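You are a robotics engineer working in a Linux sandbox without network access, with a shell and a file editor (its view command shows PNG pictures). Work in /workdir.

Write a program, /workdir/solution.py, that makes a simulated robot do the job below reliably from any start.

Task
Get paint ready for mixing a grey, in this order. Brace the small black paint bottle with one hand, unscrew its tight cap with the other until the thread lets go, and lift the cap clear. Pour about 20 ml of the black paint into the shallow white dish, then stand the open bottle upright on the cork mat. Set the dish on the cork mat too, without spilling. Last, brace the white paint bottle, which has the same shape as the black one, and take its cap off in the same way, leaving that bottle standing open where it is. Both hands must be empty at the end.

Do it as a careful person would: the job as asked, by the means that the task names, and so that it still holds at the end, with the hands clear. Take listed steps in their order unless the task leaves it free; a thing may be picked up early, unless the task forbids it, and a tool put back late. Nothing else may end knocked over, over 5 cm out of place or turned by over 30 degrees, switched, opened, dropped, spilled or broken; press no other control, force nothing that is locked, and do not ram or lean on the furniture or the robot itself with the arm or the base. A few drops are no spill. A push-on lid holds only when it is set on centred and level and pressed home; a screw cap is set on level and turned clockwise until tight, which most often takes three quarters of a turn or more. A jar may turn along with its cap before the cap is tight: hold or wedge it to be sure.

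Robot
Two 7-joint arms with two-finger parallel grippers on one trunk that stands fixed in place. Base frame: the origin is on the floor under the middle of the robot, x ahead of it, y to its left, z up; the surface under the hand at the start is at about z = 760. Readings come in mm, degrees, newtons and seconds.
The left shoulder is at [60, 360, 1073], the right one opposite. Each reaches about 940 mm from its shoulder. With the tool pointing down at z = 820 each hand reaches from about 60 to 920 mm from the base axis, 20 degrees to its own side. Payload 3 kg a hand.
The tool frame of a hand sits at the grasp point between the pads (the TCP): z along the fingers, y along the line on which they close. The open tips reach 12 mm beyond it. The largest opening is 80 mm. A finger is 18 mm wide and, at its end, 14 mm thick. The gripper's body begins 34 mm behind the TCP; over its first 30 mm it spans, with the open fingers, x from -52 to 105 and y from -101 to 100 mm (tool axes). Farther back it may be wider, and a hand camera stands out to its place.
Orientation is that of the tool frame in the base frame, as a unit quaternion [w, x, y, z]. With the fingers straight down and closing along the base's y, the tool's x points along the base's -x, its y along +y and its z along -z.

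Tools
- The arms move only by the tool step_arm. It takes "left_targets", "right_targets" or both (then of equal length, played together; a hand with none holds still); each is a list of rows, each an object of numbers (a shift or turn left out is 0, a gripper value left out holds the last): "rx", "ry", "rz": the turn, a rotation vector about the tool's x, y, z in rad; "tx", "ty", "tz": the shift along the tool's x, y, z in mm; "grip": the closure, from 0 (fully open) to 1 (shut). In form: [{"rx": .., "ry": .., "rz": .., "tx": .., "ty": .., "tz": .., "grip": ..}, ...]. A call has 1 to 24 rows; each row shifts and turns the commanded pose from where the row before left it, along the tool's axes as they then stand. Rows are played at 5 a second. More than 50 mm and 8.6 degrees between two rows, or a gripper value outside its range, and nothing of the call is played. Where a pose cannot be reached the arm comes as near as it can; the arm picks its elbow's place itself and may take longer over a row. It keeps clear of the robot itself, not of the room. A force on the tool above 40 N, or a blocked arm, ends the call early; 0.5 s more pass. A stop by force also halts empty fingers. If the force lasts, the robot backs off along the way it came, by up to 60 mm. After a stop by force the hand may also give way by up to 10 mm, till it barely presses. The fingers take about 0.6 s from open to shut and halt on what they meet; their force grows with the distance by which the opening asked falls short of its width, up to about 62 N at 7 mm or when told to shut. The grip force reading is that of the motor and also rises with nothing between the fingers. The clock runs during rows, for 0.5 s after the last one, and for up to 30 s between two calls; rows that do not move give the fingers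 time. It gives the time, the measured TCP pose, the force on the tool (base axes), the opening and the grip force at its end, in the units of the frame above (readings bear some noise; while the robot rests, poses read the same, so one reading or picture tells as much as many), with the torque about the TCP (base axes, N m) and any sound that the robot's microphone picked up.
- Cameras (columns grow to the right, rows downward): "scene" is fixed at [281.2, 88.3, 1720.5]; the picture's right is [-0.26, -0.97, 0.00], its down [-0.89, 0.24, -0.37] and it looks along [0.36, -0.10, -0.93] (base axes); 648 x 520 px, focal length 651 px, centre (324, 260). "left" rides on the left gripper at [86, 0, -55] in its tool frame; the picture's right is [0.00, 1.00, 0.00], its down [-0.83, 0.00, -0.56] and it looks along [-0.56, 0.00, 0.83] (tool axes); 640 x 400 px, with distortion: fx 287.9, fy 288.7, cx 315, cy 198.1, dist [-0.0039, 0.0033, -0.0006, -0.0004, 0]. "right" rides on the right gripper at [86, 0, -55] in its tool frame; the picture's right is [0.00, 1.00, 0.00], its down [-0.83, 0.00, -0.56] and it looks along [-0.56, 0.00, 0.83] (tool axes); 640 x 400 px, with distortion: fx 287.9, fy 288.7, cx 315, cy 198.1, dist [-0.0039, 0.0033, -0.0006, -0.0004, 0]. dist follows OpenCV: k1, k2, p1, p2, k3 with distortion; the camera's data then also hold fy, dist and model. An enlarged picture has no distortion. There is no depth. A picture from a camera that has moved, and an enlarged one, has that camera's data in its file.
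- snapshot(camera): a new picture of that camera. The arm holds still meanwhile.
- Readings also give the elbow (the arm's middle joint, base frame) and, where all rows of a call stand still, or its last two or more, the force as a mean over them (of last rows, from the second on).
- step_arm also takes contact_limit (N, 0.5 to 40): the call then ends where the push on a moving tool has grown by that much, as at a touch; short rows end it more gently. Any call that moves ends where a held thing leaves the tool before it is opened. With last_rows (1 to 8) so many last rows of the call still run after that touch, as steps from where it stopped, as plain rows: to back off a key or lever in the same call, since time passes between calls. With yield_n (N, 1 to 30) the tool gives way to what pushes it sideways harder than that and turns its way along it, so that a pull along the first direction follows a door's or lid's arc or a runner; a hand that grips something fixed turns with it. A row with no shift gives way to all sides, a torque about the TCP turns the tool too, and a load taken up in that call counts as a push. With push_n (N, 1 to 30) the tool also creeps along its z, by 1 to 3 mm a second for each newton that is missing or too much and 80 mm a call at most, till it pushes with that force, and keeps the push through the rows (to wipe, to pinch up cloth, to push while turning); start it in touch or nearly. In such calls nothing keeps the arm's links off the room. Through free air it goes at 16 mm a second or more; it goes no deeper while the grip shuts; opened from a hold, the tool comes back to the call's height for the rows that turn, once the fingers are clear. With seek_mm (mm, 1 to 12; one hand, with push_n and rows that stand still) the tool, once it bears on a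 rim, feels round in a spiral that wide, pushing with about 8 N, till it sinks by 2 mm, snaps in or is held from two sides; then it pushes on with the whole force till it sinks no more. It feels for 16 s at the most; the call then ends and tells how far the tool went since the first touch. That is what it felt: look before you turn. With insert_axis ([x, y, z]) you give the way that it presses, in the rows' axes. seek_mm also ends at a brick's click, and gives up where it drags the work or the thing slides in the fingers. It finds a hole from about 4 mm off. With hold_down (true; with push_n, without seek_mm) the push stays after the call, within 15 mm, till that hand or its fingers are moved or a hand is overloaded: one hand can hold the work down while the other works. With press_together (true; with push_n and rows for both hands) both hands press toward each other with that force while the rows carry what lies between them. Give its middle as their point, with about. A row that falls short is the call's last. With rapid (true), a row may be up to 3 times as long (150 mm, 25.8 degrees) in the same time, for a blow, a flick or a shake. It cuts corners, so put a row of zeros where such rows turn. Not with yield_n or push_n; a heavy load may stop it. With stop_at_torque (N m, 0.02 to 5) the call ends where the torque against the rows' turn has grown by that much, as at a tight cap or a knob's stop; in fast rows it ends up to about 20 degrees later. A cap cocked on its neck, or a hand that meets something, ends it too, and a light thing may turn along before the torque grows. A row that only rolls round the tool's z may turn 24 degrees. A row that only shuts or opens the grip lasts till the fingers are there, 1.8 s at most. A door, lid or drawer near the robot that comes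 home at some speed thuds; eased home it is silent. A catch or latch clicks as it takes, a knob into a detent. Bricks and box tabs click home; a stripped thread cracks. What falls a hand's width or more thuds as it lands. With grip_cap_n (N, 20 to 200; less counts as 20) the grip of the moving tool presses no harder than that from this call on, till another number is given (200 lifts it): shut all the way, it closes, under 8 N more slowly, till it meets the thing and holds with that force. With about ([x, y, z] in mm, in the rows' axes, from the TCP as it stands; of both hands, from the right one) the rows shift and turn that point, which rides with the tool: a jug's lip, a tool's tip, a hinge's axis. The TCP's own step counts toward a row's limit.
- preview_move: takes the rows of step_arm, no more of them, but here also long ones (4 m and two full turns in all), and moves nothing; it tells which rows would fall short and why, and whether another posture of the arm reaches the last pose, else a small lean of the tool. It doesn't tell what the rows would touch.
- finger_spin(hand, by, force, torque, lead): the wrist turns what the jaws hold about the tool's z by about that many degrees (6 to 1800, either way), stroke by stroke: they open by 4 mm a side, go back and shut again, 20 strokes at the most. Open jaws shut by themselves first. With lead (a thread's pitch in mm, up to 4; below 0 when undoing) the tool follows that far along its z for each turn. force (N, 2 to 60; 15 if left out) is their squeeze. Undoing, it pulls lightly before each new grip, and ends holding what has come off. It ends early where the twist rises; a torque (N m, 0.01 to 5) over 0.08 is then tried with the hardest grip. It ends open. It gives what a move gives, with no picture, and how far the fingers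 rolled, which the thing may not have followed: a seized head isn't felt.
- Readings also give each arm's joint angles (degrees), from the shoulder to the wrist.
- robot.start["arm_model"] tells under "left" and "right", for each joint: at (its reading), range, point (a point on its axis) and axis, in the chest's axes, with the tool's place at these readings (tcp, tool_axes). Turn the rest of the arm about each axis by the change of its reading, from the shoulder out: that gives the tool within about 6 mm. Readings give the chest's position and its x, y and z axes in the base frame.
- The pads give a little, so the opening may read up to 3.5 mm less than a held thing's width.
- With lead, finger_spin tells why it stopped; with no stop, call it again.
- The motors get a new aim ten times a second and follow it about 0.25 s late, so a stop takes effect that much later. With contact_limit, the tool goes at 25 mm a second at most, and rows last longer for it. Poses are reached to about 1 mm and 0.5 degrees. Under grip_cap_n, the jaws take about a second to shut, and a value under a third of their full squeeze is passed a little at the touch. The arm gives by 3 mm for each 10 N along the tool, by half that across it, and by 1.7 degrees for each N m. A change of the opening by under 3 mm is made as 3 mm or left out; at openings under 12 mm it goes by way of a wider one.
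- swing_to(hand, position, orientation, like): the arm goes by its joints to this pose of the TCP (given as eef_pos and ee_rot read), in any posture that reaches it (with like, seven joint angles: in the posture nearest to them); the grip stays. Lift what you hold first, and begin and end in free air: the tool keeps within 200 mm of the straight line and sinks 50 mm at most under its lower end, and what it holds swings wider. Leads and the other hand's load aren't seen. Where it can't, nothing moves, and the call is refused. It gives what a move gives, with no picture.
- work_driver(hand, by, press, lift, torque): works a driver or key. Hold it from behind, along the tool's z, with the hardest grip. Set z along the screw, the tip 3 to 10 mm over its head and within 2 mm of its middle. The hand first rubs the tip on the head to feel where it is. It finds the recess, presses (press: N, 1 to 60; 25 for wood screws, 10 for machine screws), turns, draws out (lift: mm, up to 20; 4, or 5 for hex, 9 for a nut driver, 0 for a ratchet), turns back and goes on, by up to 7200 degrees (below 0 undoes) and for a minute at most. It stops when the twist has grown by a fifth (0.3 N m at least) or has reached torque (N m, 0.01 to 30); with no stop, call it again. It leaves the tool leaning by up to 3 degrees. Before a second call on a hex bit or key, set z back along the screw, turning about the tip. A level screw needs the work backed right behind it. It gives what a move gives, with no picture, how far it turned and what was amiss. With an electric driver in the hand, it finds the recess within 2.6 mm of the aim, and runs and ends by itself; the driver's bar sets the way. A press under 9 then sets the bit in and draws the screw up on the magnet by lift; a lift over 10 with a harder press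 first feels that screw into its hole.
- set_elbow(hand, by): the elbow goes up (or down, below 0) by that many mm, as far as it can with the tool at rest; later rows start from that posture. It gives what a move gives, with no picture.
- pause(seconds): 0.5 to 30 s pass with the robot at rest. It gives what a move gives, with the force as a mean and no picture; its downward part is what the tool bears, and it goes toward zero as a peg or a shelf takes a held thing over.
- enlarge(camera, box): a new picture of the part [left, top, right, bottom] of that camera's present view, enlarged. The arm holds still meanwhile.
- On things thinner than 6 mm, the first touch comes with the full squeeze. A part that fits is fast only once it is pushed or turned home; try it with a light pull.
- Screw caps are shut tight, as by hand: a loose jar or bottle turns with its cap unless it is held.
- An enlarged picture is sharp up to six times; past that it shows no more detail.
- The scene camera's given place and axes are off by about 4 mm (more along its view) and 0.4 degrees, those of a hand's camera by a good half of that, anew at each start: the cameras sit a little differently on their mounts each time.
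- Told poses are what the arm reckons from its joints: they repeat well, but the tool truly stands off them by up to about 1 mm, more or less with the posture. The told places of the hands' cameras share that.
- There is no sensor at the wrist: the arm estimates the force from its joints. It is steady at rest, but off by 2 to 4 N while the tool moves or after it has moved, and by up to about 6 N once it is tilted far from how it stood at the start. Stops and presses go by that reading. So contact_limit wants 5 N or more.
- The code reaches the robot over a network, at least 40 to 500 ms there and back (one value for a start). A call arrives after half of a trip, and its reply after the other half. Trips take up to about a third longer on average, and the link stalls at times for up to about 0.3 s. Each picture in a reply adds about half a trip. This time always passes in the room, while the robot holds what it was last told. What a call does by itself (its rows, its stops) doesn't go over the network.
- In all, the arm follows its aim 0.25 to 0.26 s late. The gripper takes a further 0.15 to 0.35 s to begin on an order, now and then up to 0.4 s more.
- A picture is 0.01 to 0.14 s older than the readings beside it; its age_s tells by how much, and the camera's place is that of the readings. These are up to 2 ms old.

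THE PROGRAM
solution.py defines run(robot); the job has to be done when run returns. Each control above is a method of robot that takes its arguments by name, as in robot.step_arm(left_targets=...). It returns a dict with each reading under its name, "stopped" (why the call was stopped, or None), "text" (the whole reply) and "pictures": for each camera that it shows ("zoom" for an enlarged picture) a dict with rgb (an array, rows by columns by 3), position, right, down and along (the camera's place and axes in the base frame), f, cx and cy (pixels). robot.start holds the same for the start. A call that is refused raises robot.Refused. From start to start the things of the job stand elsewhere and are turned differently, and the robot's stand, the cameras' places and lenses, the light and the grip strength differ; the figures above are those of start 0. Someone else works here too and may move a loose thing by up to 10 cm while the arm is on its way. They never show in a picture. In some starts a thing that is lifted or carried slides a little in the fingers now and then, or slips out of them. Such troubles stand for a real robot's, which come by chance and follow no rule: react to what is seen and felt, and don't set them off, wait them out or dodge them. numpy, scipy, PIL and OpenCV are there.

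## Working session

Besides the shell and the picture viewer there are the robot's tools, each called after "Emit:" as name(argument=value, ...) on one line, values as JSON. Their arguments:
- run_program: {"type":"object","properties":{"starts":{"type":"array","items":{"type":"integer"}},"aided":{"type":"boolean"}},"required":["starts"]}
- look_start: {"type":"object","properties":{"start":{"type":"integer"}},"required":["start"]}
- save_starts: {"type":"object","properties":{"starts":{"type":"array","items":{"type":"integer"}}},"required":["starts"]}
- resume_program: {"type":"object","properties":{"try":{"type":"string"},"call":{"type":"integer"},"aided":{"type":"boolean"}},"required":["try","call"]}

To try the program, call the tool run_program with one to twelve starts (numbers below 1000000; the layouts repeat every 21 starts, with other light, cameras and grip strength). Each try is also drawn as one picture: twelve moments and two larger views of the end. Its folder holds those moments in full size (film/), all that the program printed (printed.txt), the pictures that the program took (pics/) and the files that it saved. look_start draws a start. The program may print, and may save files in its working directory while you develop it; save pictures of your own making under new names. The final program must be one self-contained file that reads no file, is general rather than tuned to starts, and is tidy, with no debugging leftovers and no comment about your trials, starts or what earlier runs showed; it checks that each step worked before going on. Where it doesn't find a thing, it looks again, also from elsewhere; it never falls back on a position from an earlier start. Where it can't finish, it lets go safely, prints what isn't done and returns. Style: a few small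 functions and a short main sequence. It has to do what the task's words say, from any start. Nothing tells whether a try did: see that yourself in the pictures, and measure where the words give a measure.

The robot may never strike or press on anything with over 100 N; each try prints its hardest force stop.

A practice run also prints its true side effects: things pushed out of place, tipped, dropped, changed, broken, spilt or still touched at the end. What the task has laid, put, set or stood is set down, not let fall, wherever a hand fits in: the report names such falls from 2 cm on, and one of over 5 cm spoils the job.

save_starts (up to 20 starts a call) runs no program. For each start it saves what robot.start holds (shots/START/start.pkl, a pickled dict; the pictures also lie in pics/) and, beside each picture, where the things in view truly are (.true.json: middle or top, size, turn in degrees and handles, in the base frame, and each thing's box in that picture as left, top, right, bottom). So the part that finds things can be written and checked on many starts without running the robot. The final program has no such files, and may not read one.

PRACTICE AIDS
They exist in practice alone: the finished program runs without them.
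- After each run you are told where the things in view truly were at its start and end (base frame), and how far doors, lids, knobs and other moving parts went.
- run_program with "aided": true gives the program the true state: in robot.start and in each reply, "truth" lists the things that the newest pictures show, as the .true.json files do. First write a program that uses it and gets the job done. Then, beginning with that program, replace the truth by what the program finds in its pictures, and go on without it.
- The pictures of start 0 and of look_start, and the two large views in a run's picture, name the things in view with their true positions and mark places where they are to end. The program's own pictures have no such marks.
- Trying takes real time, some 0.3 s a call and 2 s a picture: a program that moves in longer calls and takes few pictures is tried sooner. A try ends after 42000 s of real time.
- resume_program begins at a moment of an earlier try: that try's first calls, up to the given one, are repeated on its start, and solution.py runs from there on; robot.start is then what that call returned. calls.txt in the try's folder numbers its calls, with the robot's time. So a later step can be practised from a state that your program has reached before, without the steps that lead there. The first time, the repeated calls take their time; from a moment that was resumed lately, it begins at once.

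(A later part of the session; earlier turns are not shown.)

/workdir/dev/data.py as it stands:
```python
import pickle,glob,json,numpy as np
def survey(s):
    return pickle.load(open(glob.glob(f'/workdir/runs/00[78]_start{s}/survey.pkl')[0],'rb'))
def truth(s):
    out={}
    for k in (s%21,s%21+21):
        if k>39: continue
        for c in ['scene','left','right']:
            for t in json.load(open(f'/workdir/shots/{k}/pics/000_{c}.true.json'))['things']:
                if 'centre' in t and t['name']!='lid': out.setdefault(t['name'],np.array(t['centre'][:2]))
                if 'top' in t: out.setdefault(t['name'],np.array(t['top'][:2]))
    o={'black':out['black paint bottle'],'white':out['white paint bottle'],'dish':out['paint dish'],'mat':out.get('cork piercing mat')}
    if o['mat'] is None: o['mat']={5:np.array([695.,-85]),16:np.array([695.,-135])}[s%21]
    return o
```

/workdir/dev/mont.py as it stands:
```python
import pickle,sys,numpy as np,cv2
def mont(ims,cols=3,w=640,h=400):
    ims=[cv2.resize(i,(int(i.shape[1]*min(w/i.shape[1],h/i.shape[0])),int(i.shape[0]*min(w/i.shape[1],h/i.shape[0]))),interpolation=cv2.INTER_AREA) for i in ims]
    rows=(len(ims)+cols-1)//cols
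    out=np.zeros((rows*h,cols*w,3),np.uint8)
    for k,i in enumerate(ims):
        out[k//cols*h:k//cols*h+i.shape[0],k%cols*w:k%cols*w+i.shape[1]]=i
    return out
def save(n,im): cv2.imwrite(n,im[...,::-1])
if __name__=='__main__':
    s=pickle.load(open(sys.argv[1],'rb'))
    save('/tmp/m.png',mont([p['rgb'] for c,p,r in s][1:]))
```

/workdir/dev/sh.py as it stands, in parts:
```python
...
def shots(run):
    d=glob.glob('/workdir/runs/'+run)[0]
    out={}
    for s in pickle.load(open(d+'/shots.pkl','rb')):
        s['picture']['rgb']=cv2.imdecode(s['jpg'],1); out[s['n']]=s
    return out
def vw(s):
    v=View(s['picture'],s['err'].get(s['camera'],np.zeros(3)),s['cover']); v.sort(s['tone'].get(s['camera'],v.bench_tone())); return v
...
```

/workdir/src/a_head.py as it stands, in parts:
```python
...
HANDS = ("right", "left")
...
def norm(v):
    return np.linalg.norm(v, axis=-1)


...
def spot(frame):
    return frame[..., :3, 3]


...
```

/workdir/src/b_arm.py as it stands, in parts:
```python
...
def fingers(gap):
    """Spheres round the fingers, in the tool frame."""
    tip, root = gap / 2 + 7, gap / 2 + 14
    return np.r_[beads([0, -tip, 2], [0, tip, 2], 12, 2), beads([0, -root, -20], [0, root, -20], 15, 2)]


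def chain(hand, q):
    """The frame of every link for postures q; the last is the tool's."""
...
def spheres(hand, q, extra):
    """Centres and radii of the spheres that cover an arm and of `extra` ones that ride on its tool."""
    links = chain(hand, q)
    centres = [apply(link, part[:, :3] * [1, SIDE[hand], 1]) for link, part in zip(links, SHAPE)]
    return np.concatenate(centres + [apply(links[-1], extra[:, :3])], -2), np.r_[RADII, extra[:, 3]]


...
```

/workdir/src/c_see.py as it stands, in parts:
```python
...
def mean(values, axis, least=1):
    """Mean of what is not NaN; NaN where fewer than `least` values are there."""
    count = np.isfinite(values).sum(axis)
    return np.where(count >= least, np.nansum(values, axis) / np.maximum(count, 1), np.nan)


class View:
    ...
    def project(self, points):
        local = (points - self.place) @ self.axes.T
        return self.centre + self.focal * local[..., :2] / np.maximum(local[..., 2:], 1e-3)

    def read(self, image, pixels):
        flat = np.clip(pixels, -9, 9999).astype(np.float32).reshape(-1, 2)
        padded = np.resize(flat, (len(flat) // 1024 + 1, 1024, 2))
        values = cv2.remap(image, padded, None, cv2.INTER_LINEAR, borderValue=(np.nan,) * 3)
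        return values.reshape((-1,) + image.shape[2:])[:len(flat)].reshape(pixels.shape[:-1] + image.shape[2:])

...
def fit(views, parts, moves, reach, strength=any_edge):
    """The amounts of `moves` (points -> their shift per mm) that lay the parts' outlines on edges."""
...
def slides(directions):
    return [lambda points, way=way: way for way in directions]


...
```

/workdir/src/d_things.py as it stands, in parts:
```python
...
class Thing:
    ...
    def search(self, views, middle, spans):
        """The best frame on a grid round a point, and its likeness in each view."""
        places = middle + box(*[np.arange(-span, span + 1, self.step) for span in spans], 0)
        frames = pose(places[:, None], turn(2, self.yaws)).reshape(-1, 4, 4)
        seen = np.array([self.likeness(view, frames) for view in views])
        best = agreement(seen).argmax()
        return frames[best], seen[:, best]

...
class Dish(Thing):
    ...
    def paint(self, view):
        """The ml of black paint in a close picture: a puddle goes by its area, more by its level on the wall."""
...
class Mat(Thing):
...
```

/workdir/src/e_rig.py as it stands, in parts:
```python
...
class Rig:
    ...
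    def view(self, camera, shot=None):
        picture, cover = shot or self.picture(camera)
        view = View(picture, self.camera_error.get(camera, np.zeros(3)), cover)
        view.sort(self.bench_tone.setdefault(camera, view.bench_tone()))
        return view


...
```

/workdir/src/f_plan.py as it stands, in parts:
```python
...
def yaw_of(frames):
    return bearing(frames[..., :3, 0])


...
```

View /workdir/runs/014_start6/film.png

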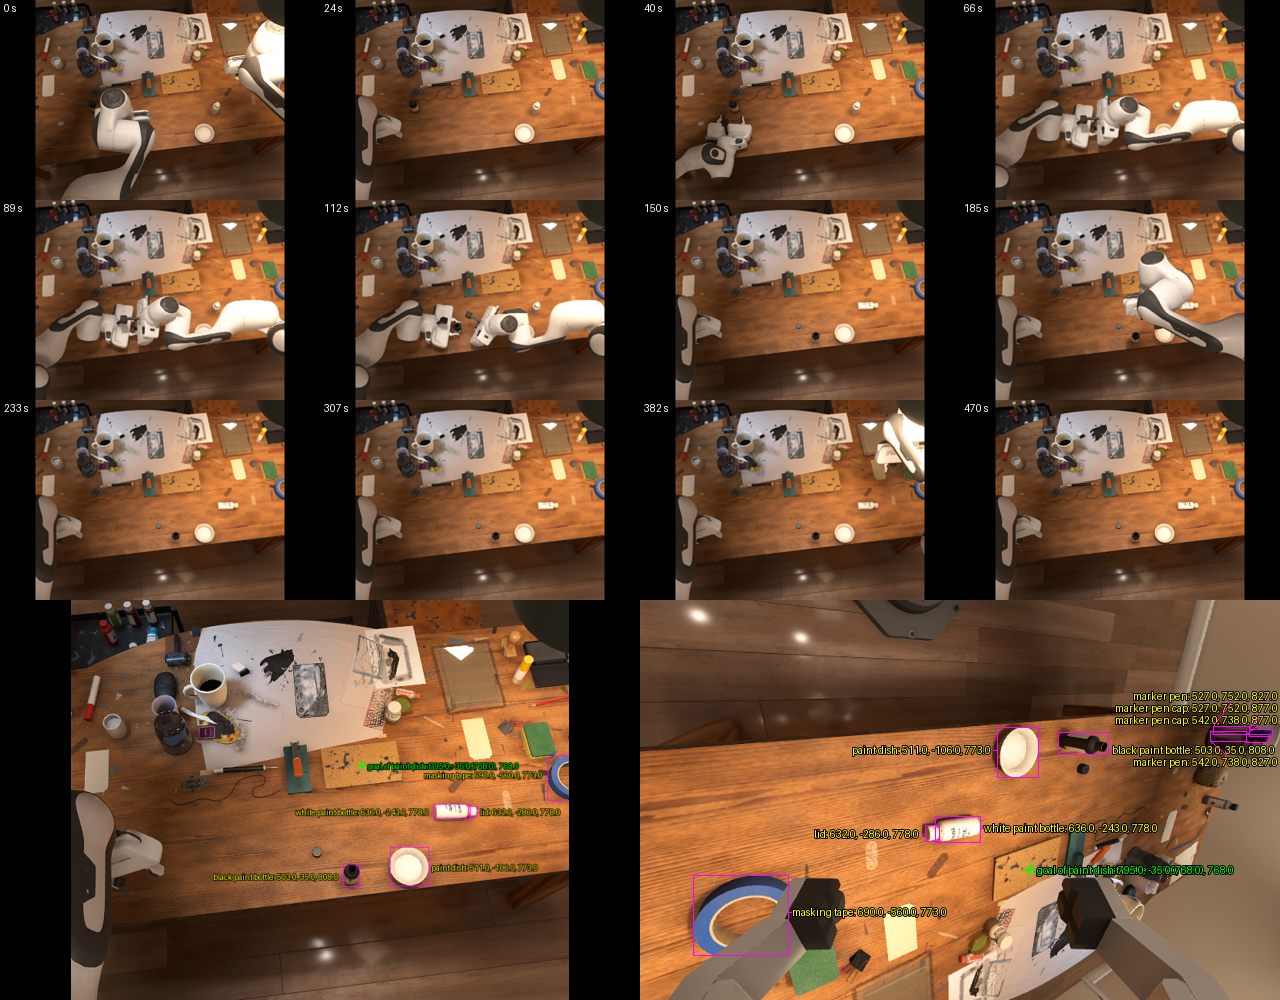

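```bash
cd /workdir; grep -E "^\[(69|70|71|7[5-9]|8[0-5]) " runs/014_start6/log.txt | cut -c1-220 | grep -v plan; sed -n 66,76p runs/014_start6/calls.txt | cut -c1-400; ls runs/014_start6/ runs/014_start6/film
```

```text
[69 116s]    step_arm r 8   [560.7, 88.0, 904.3] F [-0.2, -1.1, 0.7] gap 37.4 q [-15.0, 47.0, 56.0, 113.0, -71.0, 21.0, -151.0]  
[70 118s]    swing_to r 0   [613.0, -304.2, 921.1] F [-2.0, -1.0, -1.7] gap 37.4 q [-8.0, 18.0, 19.0, 118.0, -26.0, 56.0, -88.0]  
[71 121s]    swing_to r 0   [470.9, -433.7, 1116.3] F [0.7, -2.1, 0.5] gap 37.4 q [-3.0, -11.0, -16.0, 123.0, 19.0, 91.0, -26.0]  
[71 121s] take black bottle   cpu 0.0
[75 138s]    step_arm l 9   [522.1, 91.9, 932.8] F [1.6, -2.2, -1.9] gap 79.6 q [130.0, -50.0, -117.0, 126.0, 45.0, 56.0, 46.0]  
[76 139s]    swing_to l 0   [556.2, 111.4, 1125.9] F [1.8, -2.3, -1.7] gap 79.6 q [107.0, -34.0, -90.0, 125.0, 51.0, 59.0, 31.0]  
[77 140s]    swing_to l 0   [556.0, 141.9, 1159.3] F [1.0, -2.0, -1.3] gap 79.6 q [96.0, -30.0, -82.0, 124.0, 50.0, 62.0, 25.0]  
[78 142s]    swing_to l 0   [529.4, 291.0, 1184.4] F [1.9, -3.4, -0.3] gap 79.6 q [45.0, -20.0, -48.0, 124.0, 35.0, 77.0, -1.0]  
[79 145s]    swing_to l 0   [470.9, 433.8, 1116.3] F [2.7, -2.0, -0.5] gap 79.6 q [-3.0, -11.0, -17.0, 123.0, 20.0, 91.0, -26.0]  
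[80 150s]    step_arm r 3  0.0 [470.9, -433.3, 1116.4] F [0.0, -1.8, 1.2] gap 79.6 q [-3.0, -11.0, -16.0, 123.0, 19.0, 91.0, -26.0]  
[81 152s]    swing_to r 0   [513.8, -247.4, 1001.2] F [-1.0, -3.6, -2.2] gap 79.6 q [16.0, 18.0, 11.0, 108.0, -30.0, 102.0, -31.0]  
[82 154s]    swing_to r 0   [464.4, 82.6, 935.0] F [1.3, -0.7, -0.2] gap 79.6 q [33.0, 48.0, 43.0, 94.0, -81.0, 114.0, -35.0]  
[85 154s] RECOVER Lost the white bottle is not where it was
66 109.5 s step_arm
67 112.4 s step_arm
68 114.0 s step_arm
69 116.2 s step_arm
70 118.5 s swing_to
71 120.8 s swing_to
72 130.4 s step_arm
73 133.4 s step_arm
74 135.2 s step_arm
75 137.5 s step_arm
76 139.2 s swing_to
runs/014_start6/:
calls.txt
film
film.png
log.txt
pics
printed.txt
shots.pkl
solution.py
tops.pkl

runs/014_start6/film:
00_0s.png
01_24s.png
02_40s.png
03_66s.png
04_89s.png
05_112s.png
06_150s.png
07_185s.png
08_233s.png
09_307s.png
10_382s.png
11_470s.png
```

```bash
cd /workdir/dev; cat lib.py | head -30; cat > t8.py <<'E'
from lib import *
a=np.array([-15.0, 47.0, 56.0, 113.0, -71.0, 21.0, -151.0]);b=np.array([-8.0, 18.0, 19.0, 118.0, -26.0, 56.0, -88.0])
for t in np.linspace(0,1,21):
    q=a+(b-a)*t
    c,r=spheres('right',q,fingers(37.4))
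    aside=norm((c-[620,-176,760])[:,:2])-17.5; over=c[:,2]-860
    room=np.hypot(np.maximum(aside,0),np.maximum(over,0))-r
    k=room.argmin()
    print(round(t,2),spot(chain('right',q)[-1]).round(),room.min().round(1),k,c[k].round())
E
python t8.py
```

```text
import glob,sys
for f in sorted(glob.glob('/workdir/src/*.py')): exec(compile(open(f).read(),f,'exec'))
from data import *
from mont import mont,save
def cover_of(r):
    out=[]
    for h in HANDS:
        out+=[np.c_[spheres(h,r[h+'_joint angles'],fingers(r[h+'_finger_gap']))]]
    return np.concatenate(out)
def views_of(s):
    sv=survey(s)
    err={c:mount_error([p for cc,p,r in sv if cc==c]) for c in HANDS}; err['scene']=np.zeros(3)
    vs=[(c,View(p,err[c],cover_of(r))) for c,p,r in sv]
    for c in err:
        b=np.nanmedian([v.bench_tone() for cc,v in vs if cc==c],0)
        for cc,v in vs:
            if cc==c: v.sort(b); v.cam=c
    return [v for c,v in vs]
0.0 [562.  90. 908.] 162.3 14 [ 504.  -77. 1046.]
0.05 [570.  72. 898.] 156.7 28 [619.   1. 944.]
0.1 [579.  54. 889.] 133.9 28 [622. -20. 936.]
0.15 [587.  34. 882.] 111.8 28 [625. -42. 930.]
0.2 [594.  14. 876.] 90.7 28 [626. -64. 925.]
0.25 [601.  -6. 871.] 71.3 28 [626. -86. 922.]
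0.3 [608. -27. 867.] 54.5 28 [ 625. -108.  920.]
0.35 [613. -48. 865.] 42.3 28 [ 623. -129.  919.]
0.4 [618. -69. 864.] 36.7 28 [ 620. -150.  920.]
0.45 [622. -91. 864.] 29.3 43 [ 620. -122.  886.]
0.5 [ 626. -112.  865.] 9.8 41 [ 625. -138.  865.]
0.55 [ 628. -133.  867.] -4.0 41 [ 625. -159.  868.]
0.6 [ 630. -154.  870.] -0.5 41 [ 624. -179.  872.]
0.65 [ 631. -174.  874.] 4.8 41 [ 622. -198.  876.]
0.7 [ 631. -194.  879.] 2.4 40 [ 643. -172.  873.]
0.75 [ 630. -214.  885.] 10.2 40 [ 644. -193.  879.]
0.8 [ 629. -232.  891.] 25.0 40 [ 645. -214.  885.]
0.85 [ 626. -251.  898.] 43.0 40 [ 645. -234.  891.]
0.9 [ 623. -268.  905.] 62.0 40 [ 643. -253.  898.]
0.95 [ 619. -284.  913.] 81.2 40 [ 641. -272.  906.]
1.0 [ 615. -300.  921.] 100.2 40 [ 638. -290.  914.]
```

```bash
cd /workdir; for d in runs/014_start{7,8,9,10,11}; do echo $d; grep -E "gauge|extra" $d/log.txt | cut -c1-140 | sed -E 's/\[([0-9]+) ([0-9]+)s\] /\1 /; s/cpu.*//; s/ +/ /g' | tail -22 | tr '\n' '|'; echo; done; grep -E "look|RECOVER|survey" runs/014_start11/log.txt | cut -c1-200 | head -24
```

```text
runs/014_start7
77 gauge 0.00 ml tilt 45.0 [] |80 gauge 0.00 ml tilt 45.0 [] |83 gauge 0.00 ml tilt 50.0 [] |86 gauge 0.00 ml tilt 55.0 [] |89 gauge 0.00 ml tilt 60.0 [] |92 gauge 0.00 ml tilt 65.0 [] |95 gauge 0.00 ml tilt 70.0 [] |98 gauge 0.00 ml tilt 75.0 [] |101 gauge 0.00 ml tilt 80.0 [] |104 gauge 0.00 ml tilt 85.0 [] |107 gauge 3.42 ml tilt 90.0 [] |110 gauge 13.38 ml tilt 95.0 [2.6, 0.74, 95.51] |113 gauge 14.96 ml tilt 75.0 [3.0, 0.8, 154.14] |115 extra 14.96 [3.0, 0.81, 160.28]|117 extra 14.96 [3.0, 0.81, 154.15]|119 extra 14.96 [3.0, 0.8, 144.82]|122 gauge 19.38 ml tilt 97.1 [4.1, 0.79, 81.6] |125 gauge 20.19 ml tilt 77.1 [4.3, 0.79, 157.48] |127 extra 20.19 [4.3, 0.78, 149.85]|129 extra 20.60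 [4.4, 0.79, 138.09]|131 extra 20.19 [4.3, 0.78, 151.87]|
runs/014_start8
82 gauge 0.00 ml tilt 45.0 [] |85 gauge 0.00 ml tilt 45.0 [] |88 gauge 0.00 ml tilt 50.0 [] |91 gauge 0.00 ml tilt 55.0 [] |94 gauge 0.00 ml tilt 60.0 [] |97 gauge 0.00 ml tilt 65.0 [] |100 gauge 0.00 ml tilt 70.0 [] |103 gauge 0.00 ml tilt 75.0 [] |106 gauge 0.00 ml tilt 80.0 [] |109 gauge 0.70 ml tilt 85.0 [] |112 gauge 6.97 ml tilt 90.0 [] |115 gauge 6.83 ml tilt 70.0 [] |117 extra 11.44 [2.1, 0.82, 143.99]|119 extra 6.82 []|121 extra 6.74 []|124 gauge 20.60 ml tilt 95.0 [4.4, 0.82, 92.36] |127 gauge 23.09 ml tilt 75.0 [5.0, 0.73, 120.54] |129 extra 23.51 [5.1, 0.76, 118.36]|131 extra 23.51 [5.1, 0.76, 130.99]|133 extra 23.51 [5.1, 0.78, 130.5]|
runs/014_start9
68 gauge 0.00 ml tilt 45.0 [] |71 gauge 0.00 ml tilt 45.0 [] |74 gauge 0.00 ml tilt 50.0 [] |77 gauge 0.00 ml tilt 55.0 [] |80 gauge 0.00 ml tilt 60.0 [] |83 gauge 0.00 ml tilt 65.0 [] |86 gauge 0.00 ml tilt 70.0 [] |89 gauge 0.01 ml tilt 75.0 [] |92 gauge 0.12 ml tilt 80.0 [] |95 gauge 0.67 ml tilt 85.0 [] |98 gauge 6.21 ml tilt 90.0 [] |101 gauge 6.93 ml tilt 70.0 [] |103 extra 6.93 []|105 extra 6.92 []|107 extra 6.93 []|110 gauge 16.95 ml tilt 95.0 [3.5, 0.8, 74.92] |113 gauge 20.19 ml tilt 75.0 [4.3, 0.83, 158.81] |115 extra 20.19 [4.3, 0.82, 165.77]|117 extra 20.19 [4.3, 0.83, 157.52]|119 extra 20.19 [4.3, 0.83, 163.07]|
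runs/014_start10
72 gauge 0.00 ml tilt 45.0 [] |75 gauge 0.00 ml tilt 45.0 [] |78 gauge 0.00 ml tilt 50.0 [] |81 gauge 0.00 ml tilt 55.0 [] |84 gauge 0.00 ml tilt 60.0 [] |87 gauge 0.00 ml tilt 65.0 [] |90 gauge 0.29 ml tilt 70.0 [] |93 gauge 1.25 ml tilt 75.0 [] |96 gauge 1.77 ml tilt 80.0 [] |99 gauge 0.79 ml tilt 85.0 [] |102 gauge 4.84 ml tilt 90.0 [] |105 gauge 14.56 ml tilt 95.0 [2.9, 0.76, 51.35] |108 gauge 16.15 ml tilt 75.0 [3.3, 0.82, 158.76] |110 extra 16.15 [3.3, 0.82, 169.25]|112 extra 16.15 [3.3, 0.82, 160.15]|114 extra 16.15 [3.3, 0.83, 165.09]|117 gauge 19.78 ml tilt 96.7 [4.2, 0.79, 55.87] |120 gauge 21.02 ml tilt 76.7 [4.5, 0.84, 133.21] |122 extra 21.02 [4.5, 0.84, 146.04]|124 extra 21.02 [4.5, 0.84, 161.8]|126 extra 21.02 [4.5, 0.84, 148.59]|
runs/014_start11
114 gauge 0.00 ml tilt 45.0 [] |117 gauge 0.00 ml tilt 45.0 [] |120 gauge 0.00 ml tilt 50.0 [] |123 gauge 0.00 ml tilt 55.0 [] |126 gauge 0.00 ml tilt 60.0 [] |129 gauge 0.00 ml tilt 65.0 [] |132 gauge 0.00 ml tilt 70.0 [] |135 gauge 0.00 ml tilt 75.0 [] |138 gauge 0.00 ml tilt 80.0 [] |141 gauge 0.00 ml tilt 85.0 [] |144 gauge 2.62 ml tilt 90.0 [] |147 gauge 14.96 ml tilt 95.0 [3.0, 0.76, 67.1] |150 gauge 15.75 ml tilt 75.0 [3.2, 0.78, 91.12] |152 extra 15.75 [3.2, 0.76, 88.82]|154 extra 15.75 [3.2, 0.77, 92.88]|156 extra 15.75 [3.2, 0.77, 86.3]|159 gauge 16.15 ml tilt 96.8 [3.3, 0.74, 60.88] |162 gauge 20.60 ml tilt 76.8 [4.4, 0.81, 89.55] |164 extra 20.60 [4.4, 0.82, 92.42]|166 extra 20.60 [4.4, 0.82, 87.91]|168 extra 20.60 [4.4, 0.81, 84.09]|
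[0 0s] RECOVER Lost 
[17 24s] survey {'bl': [545.0, 103.1, 760.0], 'wh': [382.2, -61.9, 760.0], 'di': [398.2, 145.4, 760.0], 'co': [694.5, -34.2, 760.0]} cpu 2.4
[23 36s] look  black bottle {'bl': [545.3, 100.6, 760.0], 'wh': [382.2, -61.9, 760.0], 'di': [398.2, 145.4, 760.0], 'co': [694.5, -34.2, 760.0]} cpu 0.1
[27 40s] look  black bottle {'bl': [545.4, 102.4, 760.0], 'wh': [382.2, -61.9, 760.0], 'di': [398.2, 145.4, 760.0], 'co': [694.5, -34.2, 760.0]} cpu 0.1
[31 43s] look {'bl': [545.4, 102.4, 760.0], 'wh': [382.2, -61.9, 760.0], 'di': [398.2, 145.4, 760.0], 'co': [694.5, -34.2, 760.0]} cpu 0.1
[69 135s] look  black bottle {'bl': [513.1, -14.2, 760.0], 'wh': [382.2, -61.9, 760.0], 'di': [398.2, 145.4, 760.0], 'co': [694.5, -34.2, 760.0]} cpu 0.1
[73 139s] look  black bottle {'bl': [511.5, -13.3, 760.0], 'wh': [382.2, -61.9, 760.0], 'di': [398.2, 145.4, 760.0], 'co': [694.5, -34.2, 760.0]} cpu 0.1
[77 142s] RECOVER Retry the cork mat moved
[86 158s] RECOVER Retry the cork mat moved
[94 172s] look  black bottle {'bl': [512.1, -13.5, 760.0], 'wh': [382.2, -61.9, 760.0], 'di': [398.2, 145.4, 760.0], 'co': [692.6, -33.3, 760.0]} cpu 0.1
[98 175s] look  black bottle {'bl': [512.1, -13.5, 760.0], 'wh': [382.2, -61.9, 760.0], 'di': [398.2, 145.4, 760.0], 'co': [692.6, -33.3, 760.0]} cpu 0.1
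[102 178s] look {'bl': [512.1, -13.5, 760.0], 'wh': [382.2, -61.9, 760.0], 'di': [398.2, 145.4, 760.0], 'co': [692.6, -33.3, 760.0]} cpu 0.1
[107 184s] look {'bl': [512.1, -13.5, 760.0], 'wh': [382.2, -61.9, 760.0], 'di': [398.2, 145.4, 760.0], 'co': [692.6, -33.3, 760.0]} cpu 0.1
[111 189s] look  dish {'bl': [512.1, -13.5, 760.0], 'wh': [382.2, -61.9, 760.0], 'di': [399.0, 145.5, 760.0], 'co': [692.6, -33.3, 760.0]} cpu 0.1
[173 292s] look {'bl': [512.1, -13.5, 760.0], 'wh': [382.2, -61.9, 760.0], 'di': [399.0, 145.5, 760.0], 'co': [692.6, -33.3, 760.0]} cpu 0.1
[184 313s] look  dish {'bl': [672.9, -96.7, 768.0], 'wh': [382.2, -61.9, 760.0], 'di': [397.9, 145.3, 760.0], 'co': [692.6, -33.3, 760.0]} cpu 0.1
[188 316s] look  dish {'bl': [672.9, -96.7, 768.0], 'wh': [382.2, -61.9, 760.0], 'di': [398.0, 144.9, 760.0], 'co': [692.6, -33.3, 760.0]} cpu 0.1
[192 319s] look {'bl': [672.9, -96.7, 768.0], 'wh': [382.2, -61.9, 760.0], 'di': [398.0, 144.9, 760.0], 'co': [692.6, -33.3, 760.0]} cpu 0.1
[198 331s] look {'bl': [672.9, -96.7, 768.0], 'wh': [382.2, -61.9, 760.0], 'di': [398.0, 144.9, 760.0], 'co': [692.6, -33.3, 760.0]} cpu 0.1
[208 349s] look  white bottle {'bl': [672.9, -96.7, 768.0], 'wh': [382.9, -63.3, 760.0], 'di': [690.7, -5.1, 768.0], 'co': [692.6, -33.3, 760.0]} cpu 0.1
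[212 352s] look  white bottle {'bl': [672.9, -96.7, 768.0], 'wh': [383.0, -63.9, 760.0], 'di': [690.7, -5.1, 768.0], 'co': [692.6, -33.3, 760.0]} cpu 0.1
[216 355s] look {'bl': [672.9, -96.7, 768.0], 'wh': [383.0, -63.9, 760.0], 'di': [690.7, -5.1, 768.0], 'co': [692.6, -33.3, 760.0]} cpu 0.1
```

```bash
cd /workdir/dev; export OMP_NUM_THREADS=1; cat t2.py; cat t6.py; cat > t9.py <<'E'
from sh import *
for d in sorted(glob.glob('/workdir/runs/'+sys.argv[1])):
    S=shots(d.split('/')[-1]); out=[]
    for n,s in S.items():
        if s['camera']=='scene' or s['frames']['dish'] is None: continue
        dish=Dish('d'); dish.frame=s['frames']['dish']
        for h in HANDS:
            if s['held'][h]=='dish': dish.frame=s['aim'][h]@np.linalg.inv(s['grip'][h])
        if norm(s['picture']['position']-dish.place)>260: continue
        try: a=dish.paint(vw(s))
        except Exception as e: continue
        if a>10 and 'note' in dish.__dict__: out.append('%d%s:%.1f(%.1f,%.2f)'%(n,'' if any(s['held'].values()) else '*',a,*dish.note[:2]))
    print(d.split('/')[-1],' '.join(out[-7:]))
E
python t9.py '01[24]_*'
```

```text
from sh import *
S=shots(sys.argv[1]); ims=[]
for n in eval(sys.argv[2]):
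    s=S[n]; v=vw(s); place=spot(s['frames']['dish'])
    for reach in (4,1): place=place+fit([v],[place+Dish.rim],slides(np.eye(3)),reach)
    d=np.arange(-6,22,.1)
    wall=np.stack([ring(33.5+(.5*k if k>0 else k),5.7+max(k,0),360) for k in d])
    im=np.nan_to_num(v.read(v.rgb,v.project(place+wall)))
    im=(255*(im/255)**.6).astype(np.uint8)[::-1]; im=cv2.resize(im,(520,280))
    for k in (0,5,10): im[279-int((k+6)*10),::6]=(0,255,0)
    cv2.putText(im,'%d %s'%(n,place.round(1)),(5,20),0,.6,(0,255,255),2); ims.append(im)
save('/tmp/m.png',mont(ims,3,524,284))
from sh import *
def prof(v,place):
    for reach in (4,1): place=place+fit([v],[place+Dish.rim],slides(np.eye(3)),reach)
    d=np.arange(0,12.01,.25)
    wall=np.stack([ring(33.5+.5*k,5.7+k,96) for k in d],1)
    w=v.read(v.rgb,v.project(place+wall)).mean(-1); w=w[np.isfinite(w).all(1)]
    white=np.median(w[:,-12:],1)[:,None]
    return '%3d n%2d '%(np.median(white),len(w))+' '.join('%2d'%min(99,100*x) for x in np.median(w/white,0)[:33])
print(' '*12+' '.join('%2s'%(k//4 if k%4==0 else '') for k in range(33)))
S=shots('009*')
for n in (77,89,101,105,109,113,115,117,119,125,131,133,135,137,139,141,143,146): print('%3d'%n,prof(vw(S[n]),spot(S[n]['frames']['dish'])))
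D='/workdir/runs/006_start16/'; err=np.array([-2,-.27,-1.09])
for t in (85,90,95,100):
    p,r=pickle.load(open(D+'L%03d.pkl'%t,'rb'))
    print('%3d'%t,prof(View(p,err,np.c_[spheres('left',r['left_joint angles'],load(Bottle('b'),Bottle.grips[0],33))]),np.array([544.6,-2.6,TABLE])))
012_start0 109:19.8(4.2,0.77) 112:20.2(4.3,0.82) 126*:17.8(3.7,0.73) 130*:19.4(4.1,0.81) 134*:18.2(3.8,0.83)
012_start1 159:13.0(2.5,0.67) 162:16.1(3.3,0.76) 165:19.4(4.1,0.80) 168:20.4(5.8,0.89) 184*:16.1(3.3,0.52) 188*:20.0(5.7,0.90) 192*:17.6(5.1,0.87)
012_start2 131:15.0(3.0,0.74) 134:13.8(2.7,0.78) 137:19.4(4.1,0.78) 140:21.0(4.5,0.80) 155*:19.4(4.1,0.80) 159*:19.8(4.2,0.82) 163*:18.2(3.8,0.84)
012_start3 132:20.2(4.3,0.80) 135:19.2(5.5,0.86) 149*:15.8(3.2,0.53) 153*:19.2(5.5,0.87) 157*:21.4(4.6,0.83) 181*:18.0(5.2,0.90) 185*:20.0(5.7,0.89)
012_start4 105:16.9(3.5,0.76) 108:20.6(4.4,0.81) 122*:19.0(4.0,0.76) 126*:19.8(4.2,0.82) 130*:18.2(3.8,0.82)
012_start5 100:10.7(1.9,0.67) 103:10.7(1.9,0.77) 106:17.8(3.7,0.70) 109:21.0(4.5,0.82) 124*:19.0(4.0,0.74) 128*:18.6(3.9,0.76) 132*:15.0(3.0,0.68)
014_start10 120:21.0(4.5,0.84) 122:21.0(4.5,0.84) 124:21.0(4.5,0.84) 126:21.0(4.5,0.84) 140*:16.1(3.3,0.66) 144*:18.2(3.8,0.78) 148*:17.8(3.7,0.81)
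014_start11 162:20.6(4.4,0.81) 164:20.6(4.4,0.82) 166:20.2(4.3,0.80) 168:20.6(4.4,0.81) 182*:18.2(3.8,0.75) 186*:19.0(4.0,0.79) 190*:18.2(3.8,0.81)
014_start6 
014_start7 125:20.2(4.3,0.79) 127:20.2(4.3,0.78) 129:20.6(4.4,0.79) 131:20.2(4.3,0.79) 145*:18.6(3.9,0.74) 149*:19.8(4.2,0.81) 153*:18.2(3.8,0.82)
014_start8 127:23.1(5.0,0.74) 129:23.5(5.1,0.75) 131:23.5(5.1,0.77) 133:23.5(5.1,0.78) 168*:19.8(4.2,0.75) 172*:20.2(4.3,0.77) 176*:19.4(4.1,0.80)
014_start9 113:20.2(4.3,0.82) 115:20.2(4.3,0.82) 117:20.2(4.3,0.82) 119:20.2(4.3,0.83) 134*:17.8(3.7,0.74) 138*:19.4(4.1,0.80) 142*:18.2(3.8,0.82)
```

```bash
cd /workdir/dev; export OMP_NUM_THREADS=1; cat > t10.py <<'E'
from sh import *
ims=[]
for run,n in eval(sys.argv[1]):
    s=shots(run)[n]; v=vw(s); c=v.project(spot(s['frames']['dish'])+12*Z)
    r=int(58*288/norm(v.place-spot(s['frames']['dish'])-12*Z))
    im=cv2.getRectSubPix(s['picture']['rgb'],(2*r,2*r),tuple(map(float,c)))
    im=cv2.resize((255*(im/255)**.7).astype(np.uint8),(400,400),interpolation=cv2.INTER_CUBIC)
    cv2.putText(im,'%s %d'%(run,n),(5,20),0,.6,(0,255,255),2); ims.append(im)
save('/tmp/m.png',mont(ims,3,400,400))
E
python t10.py "[('012_start1',165),('012_start1',168),('012_start3',135),('014_start10',126),('014_start8',133),('014_start9',119)]"
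```

```text
(no output)
```

View /tmp/m.png

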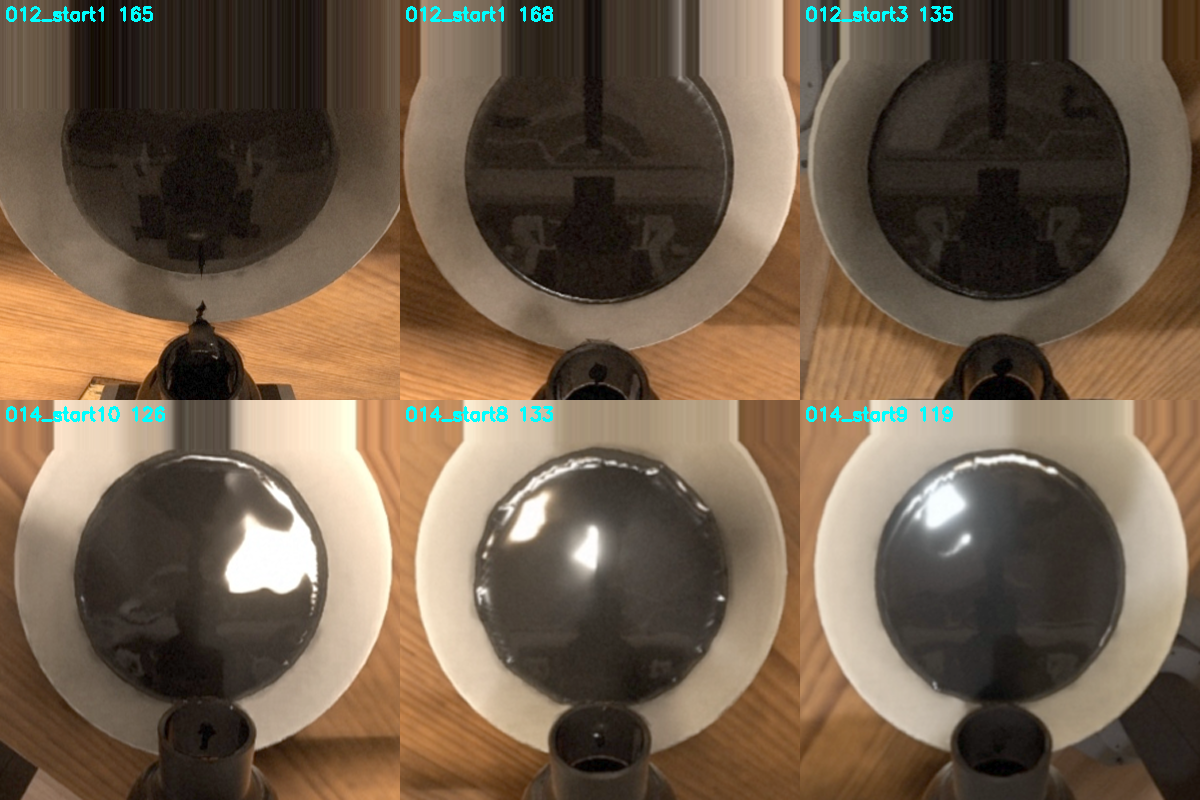

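```bash
cd /workdir/dev; export OMP_NUM_THREADS=1; cat > t11.py <<'E'
from sh import *
def feat(self,view):
    place = self.place
    for reach in (4, 1):
        place = place + fit([view], [place + self.rim], slides(np.eye(3)), reach)
    wall=view.read(view.rgb, view.project(place + self.wall)).mean(-1)
    ok=np.isfinite(wall).all(1); 
    if ok.sum()<12: return
    ang=np.radians(np.arange(96)*360/96)[ok]; wall=wall[ok]
    white = np.median(wall[:, -40:], 1); sh=wall/white[:,None]
    shade = np.median(sh, 0)
    if shade.min()>0.55: return
    edge = ndimage.gaussian_filter1d(shade, 3, order=1)[:-15].argmax()
    g=ndimage.gaussian_filter1d(sh,3,order=1,axis=1)
    lo=max(edge-15,0); e=(lo+g[:,lo:edge+16].argmax(1))*.1
    # half-level crossing from outside
    lev=(shade[max(edge-10,0)]+shade[edge+10])/2
    k=149-(sh[:,::-1]<lev).argmax(1); k=np.minimum(k,148); r=np.arange(len(k))
    e2=(k+(lev-sh[r,k])/np.maximum(sh[r,k+1]-sh[r,k],1e-3))*.1
    A=np.c_[np.ones_like(ang),np.cos(ang),np.sin(ang),np.cos(2*ang),np.sin(2*ang)]
    out=[]
    for x in (e,e2):
        w=np.abs(x-np.median(x))<1.5
        res=x-A@np.linalg.lstsq(A[w],x[w],rcond=None)[0]; out.append(np.median(np.abs(res)))
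        out.append(np.median(np.abs(x[3:]-x[:-3])))
    return edge*.1,shade[edge+10],shade[edge+6]-shade[edge-6],*out,len(ang)
for d in sorted(glob.glob('/workdir/runs/0[01][924]_*/shots.pkl')):
    run=d.split('/')[-2]; S=shots(run); out=[]
    for n,s in S.items():
        if s['camera']=='scene' or s['held'][s['camera']]!='black bottle': continue
        dish=Dish('d'); dish.frame=s['frames']['dish']
        if norm(s['picture']['position']-dish.place)>260: continue
        f=feat(dish,vw(s))
        tilt=np.degrees(np.arccos((s['aim'][s['camera']]@np.linalg.inv(s['grip'][s['camera']]))[2,2]))
        if f and tilt>30: out.append('%s %d t%.0f e%.1f sh%.2f st%.2f | %.2f %.2f %.2f %.2f n%d'%(run[:3]+run[9:],n,tilt,*f))
    last=None
    for o in out:
        if o.split()[2]!=last: print(o)
        last=o.split()[2]
E
python t11.py
```

```text
00916 129 t94 e1.8 sh0.74 st0.21 | 0.39 0.60 0.44 0.70 n56
00916 135 t96 e2.8 sh0.72 st0.20 | 0.24 0.55 0.27 0.45 n57
00916 141 t97 e0.8 sh0.53 st0.13 | 0.23 0.40 0.76 2.03 n57
00916 143 t98 e4.2 sh0.81 st0.26 | 0.16 0.40 0.20 0.43 n58
00916 146 t78 e5.6 sh0.92 st0.74 | 0.04 0.00 0.03 0.05 n60
0120 109 t95 e4.2 sh0.77 st0.22 | 0.24 0.30 0.18 0.39 n52
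0120 112 t75 e4.3 sh0.82 st0.46 | 0.10 0.10 0.08 0.18 n58
0121 156 t70 e1.5 sh0.81 st0.28 | 0.21 0.50 0.22 1.03 n59
0121 159 t94 e2.5 sh0.67 st0.27 | 0.40 0.40 0.29 0.42 n56
0121 162 t74 e3.3 sh0.76 st0.44 | 0.07 0.10 0.07 0.14 n58
0121 165 t96 e4.1 sh0.80 st0.39 | 0.12 0.10 0.16 0.22 n59
0121 168 t76 e5.8 sh0.89 st0.69 | 0.04 0.00 0.05 0.05 n57
0122 131 t90 e3.0 sh0.74 st0.21 | 0.30 0.50 0.27 0.63 n57
0122 134 t70 e2.7 sh0.78 st0.36 | 0.13 0.10 0.13 0.17 n74
0122 137 t93 e4.1 sh0.78 st0.38 | 0.12 0.20 0.19 0.22 n57
0122 140 t73 e4.5 sh0.80 st0.53 | 0.09 0.10 0.09 0.12 n69
0123 123 t70 e1.6 sh0.76 st0.24 | 0.36 0.50 0.76 1.39 n64
0123 126 t94 e2.3 sh0.66 st0.27 | 0.25 0.30 0.43 0.66 n63
0123 129 t74 e3.4 sh0.80 st0.35 | 0.14 0.25 0.18 0.28 n61
0123 132 t96 e4.3 sh0.80 st0.24 | 0.17 0.20 0.27 0.39 n64
0123 135 t76 e5.5 sh0.86 st0.68 | 0.07 0.10 0.06 0.10 n61
0124 102 t70 e0.7 sh0.72 st0.23 | 0.22 0.20 0.55 1.22 n72
0124 105 t95 e3.5 sh0.76 st0.30 | 0.25 0.25 0.23 0.29 n59
0124 108 t75 e4.4 sh0.81 st0.39 | 0.09 0.20 0.11 0.17 n66
0125 100 t90 e1.9 sh0.67 st0.12 | 0.65 0.70 0.35 0.87 n54
0125 103 t70 e1.9 sh0.77 st0.17 | 0.41 0.40 0.29 0.56 n74
0125 106 t94 e3.7 sh0.70 st0.16 | 0.29 0.50 0.34 0.44 n56
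0125 109 t74 e4.5 sh0.82 st0.45 | 0.06 0.10 0.18 0.22 n64Traceback (most recent call last):
  File "/workdir/dev/t11.py", line 33, in <module>
    f=feat(dish,vw(s))
  File "/workdir/dev/t11.py", line 5, in feat
    place = place + fit([view], [place + self.rim], slides(np.eye(3)), reach)
                    ~~~^^^^^^^^^^^^^^^^^^^^^^^^^^^^^^^^^^^^^^^^^^^^^^^^^^^^^^
  File "/workdir/src/c_see.py", line 114, in fit
    edges, rates, best = np.concatenate(edges), np.concatenate(rates, 1), np.zeros(len(moves))
                         ~~~~~~~~~~~~~~^^^^^^^
ValueError: need at least one array to concatenate
```

```bash
cd /workdir/dev; export OMP_NUM_THREADS=1; sed -i "s#0\[01\]\[924\]_\*#014_*#; s#        f=feat(dish,vw(s))#        try: f=feat(dish,vw(s))\n        except ValueError: continue#; s#if o.split()\[2\]!=last: print(o)#if o.split()[2]<'t85': print(o)#" t11.py; python t11.py
```

```text
01410 108 t75 e3.3 sh0.82 st0.47 | 0.06 0.10 0.09 0.16 n58
01410 110 t75 e3.3 sh0.83 st0.48 | 0.06 0.10 0.09 0.17 n58
01410 112 t75 e3.3 sh0.82 st0.47 | 0.08 0.10 0.08 0.15 n58
01410 114 t75 e3.3 sh0.83 st0.48 | 0.06 0.10 0.08 0.14 n58
01410 120 t77 e4.5 sh0.84 st0.50 | 0.06 0.10 0.14 0.19 n56
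01410 122 t77 e4.5 sh0.84 st0.50 | 0.09 0.10 0.13 0.20 n56
01410 124 t77 e4.5 sh0.84 st0.48 | 0.08 0.10 0.13 0.21 n56
01410 126 t77 e4.5 sh0.84 st0.50 | 0.07 0.10 0.12 0.19 n56
01411 150 t75 e3.2 sh0.78 st0.43 | 0.10 0.10 0.10 0.15 n61
01411 152 t75 e3.2 sh0.76 st0.43 | 0.10 0.10 0.12 0.14 n61
01411 154 t75 e3.2 sh0.77 st0.42 | 0.11 0.20 0.09 0.12 n61
01411 156 t75 e3.2 sh0.78 st0.43 | 0.09 0.10 0.11 0.14 n61
01411 162 t77 e4.4 sh0.81 st0.47 | 0.10 0.10 0.10 0.21 n61
01411 164 t77 e4.4 sh0.82 st0.48 | 0.09 0.20 0.12 0.20 n61
01411 166 t77 e4.3 sh0.80 st0.46 | 0.07 0.10 0.11 0.20 n61
01411 168 t77 e4.4 sh0.81 st0.48 | 0.09 0.20 0.11 0.19 n61
0147 113 t75 e3.0 sh0.80 st0.37 | 0.13 0.20 0.14 0.19 n71
0147 115 t75 e3.0 sh0.81 st0.36 | 0.15 0.20 0.14 0.19 n71
0147 117 t75 e3.0 sh0.81 st0.37 | 0.15 0.20 0.16 0.24 n71
0147 119 t75 e3.0 sh0.80 st0.37 | 0.11 0.20 0.13 0.18 n71
0147 125 t77 e4.3 sh0.79 st0.36 | 0.08 0.10 0.16 0.24 n67
0147 127 t77 e4.3 sh0.78 st0.34 | 0.10 0.15 0.16 0.22 n67
0147 129 t77 e4.4 sh0.79 st0.35 | 0.10 0.10 0.18 0.23 n67
0147 131 t77 e4.3 sh0.79 st0.35 | 0.10 0.20 0.16 0.21 n67
0148 117 t70 e2.0 sh0.81 st0.17 | 0.38 0.55 0.92 1.43 n67
0148 127 t75 e5.0 sh0.74 st0.33 | 0.29 0.50 0.29 0.51 n59
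0148 129 t75 e5.1 sh0.75 st0.34 | 0.28 0.40 0.25 0.47 n59
0148 131 t75 e5.1 sh0.77 st0.35 | 0.28 0.40 0.26 0.46 n59
0148 133 t75 e5.1 sh0.78 st0.37 | 0.29 0.40 0.27 0.46 n59
0149 113 t75 e4.3 sh0.82 st0.45 | 0.08 0.10 0.13 0.21 n61
0149 115 t75 e4.3 sh0.82 st0.46 | 0.08 0.10 0.13 0.20 n61
0149 117 t75 e4.3 sh0.82 st0.46 | 0.07 0.10 0.12 0.19 n60
0149 119 t75 e4.3 sh0.83 st0.46 | 0.07 0.10 0.13 0.16 n61
```

```bash
cd /workdir; for d in runs/01[234]_*; do echo -n "$d: "; grep "contact_limit': 6" $d/log.txt | sed -E 's/.*step_arm (.) ([0-9]+) .*6\}  \[[^,]*, [^,]*, ([0-9.]+)\].*gap ([0-9.]+).*/\3(\4)/' | tr '\n' ' '; echo; done; cd dev; export OMP_NUM_THREADS=1; python t7.py '014_*'
```

```text
runs/012_start0: 889.5(33.6) 841.7(33.6) 813.2(33.6) 775.9(22.4) 821.5(33.2) 793.2(2.4) 775.0(22.4) 
runs/012_start1: 774.9(22.4) 813.5(33.7) 785.3(3.2) 822.8(33.7) 793.1(3.6) 775.0(22.4) 
runs/012_start2: 812.7(33.7) 775.7(22.4) 812.9(33.7) 821.0(33.2) 793.3(4.0) 775.6(22.4) 
runs/012_start3: 775.3(22.6) 813.2(33.3) 823.0(33.8) 793.9(3.2) 775.0(22.6) 
runs/012_start4: 774.6(22.6) 821.4(33.3) 793.0(2.6) 775.8(22.6) 
runs/012_start5: 775.4(22.7) 821.1(33.3) 793.9(3.1) 775.5(22.7) 
runs/013_start10: 812.9(33.1) 775.5(22.5) 
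runs/013_start11: 775.6(22.3) 812.8(32.9) 
runs/013_start6: 831.0(33.8) 775.2(22.7) 
runs/013_start7: 774.9(22.6) 
runs/013_start8: 812.6(33.6) 775.7(22.4) 
runs/013_start9: 775.5(22.6) 
runs/014_start10: 813.0(33.4) 774.8(22.5) 821.6(33.0) 792.7(3.4) 775.3(22.5) 
runs/014_start11: 775.6(22.5) 812.8(32.9) 820.5(32.9) 793.3(3.1) 775.7(22.7) 
runs/014_start6: 812.5(33.1) 775.4(22.3) 812.6(33.1) 
runs/014_start7: 775.3(22.6) 820.6(32.8) 792.9(2.2) 776.2(22.4) 
runs/014_start8: 813.1(33.6) 775.6(22.4) 813.2(33.6) 830.2(34.2) 792.9(3.6) 812.9(33.9) 775.1(22.4) 812.8(33.9) 
runs/014_start9: 775.8(22.6) 820.4(33.3) 792.9(4.1) 813.3(33.3) 775.4(22.6) 813.1(33.3) 
014_start10 64:3,-1(0.77) 68:3,-1(0.67) 72:3,-1(0.66) 75:3,-1(0.66) 84:4,-2(0.72) 93:3,-1(0.71) 102:2,1(0.87) 110:3,-1(0.82) 117:5,-2(0.83) 124:5,0(0.84) 0.10
014_start11 105:2,-1(0.79) 109:1,0(0.76) 114:1,0(0.76) 117:1,0(0.76) 126:1,0(0.73) 135:4,-3(0.77) 144:4,-2(0.83) 152:4,-2(0.86) 159:1,1(0.84) 166:5,-3(0.85) 0.09
014_start6  0.21
014_start7 69:5,-3(0.88) 73:4,-2(0.75) 77:4,-2(0.72) 80:5,-3(0.72) 89:4,-2(0.72) 98:4,-2(0.73) 107:2,1(0.91) 115:4,-2(0.85) 122:5,-3(0.77) 129:4,-2(0.83) 0.10
014_start8 74:4,-2(0.80) 78:4,-2(0.73) 82:4,-2(0.72) 85:4,-2(0.72) 94:4,-2(0.68) 103:4,-2(0.75) 112:5,-2(0.92) 119:5,-3(0.79) 127:5,-2(0.84) 133:4,-2(0.83) 0.10
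014_start9 59:4,-2(0.73) 63:3,-1(0.70) 68:4,-2(0.67) 71:4,-2(0.67) 80:4,-2(0.70) 89:5,-2(0.78) 98:2,-4(0.88) 105:4,-2(0.79) 113:5,-2(0.83) 119:5,-3(0.77) 0.10
```

```bash
cd /workdir/dev; export OMP_NUM_THREADS=1; cat > t12.py <<'E'
from sh import *
S=shots('014_start11')
for ns in ((71,72,73),(75,76,77),(84,85,86)):
    vs=[vw(S[n]) for n in ns]; m=Mat('m'); m.frame=S[ns[0]]['frames']['cork mat']
    f,here=m.search(vs,m.place,(12,12)); f2,there=m.search(vs,m.place,(120,120))
    print(ns,m.place.round(),here.round(2),spot(f2).round(),yaw_of(f2).round(),there.round(2))
E
python t12.py; python sh.py 014_start11 "[75,76,77,84,85,86]"
```

```text
(71, 72, 73) [694. -34. 760.] [ nan 0.61 0.7 ] [658. -94. 760.] -60.0 [ nan 0.87  nan]
(75, 76, 77) [694. -34. 760.] [ nan 0.79  nan] [646. -46. 760.] 30.0 [ nan 0.82  nan]
(84, 85, 86) [635. -54. 760.] [ nan 0.26 0.68] [695. -30. 760.] 10.0 [ nan 0.48 0.84]
```

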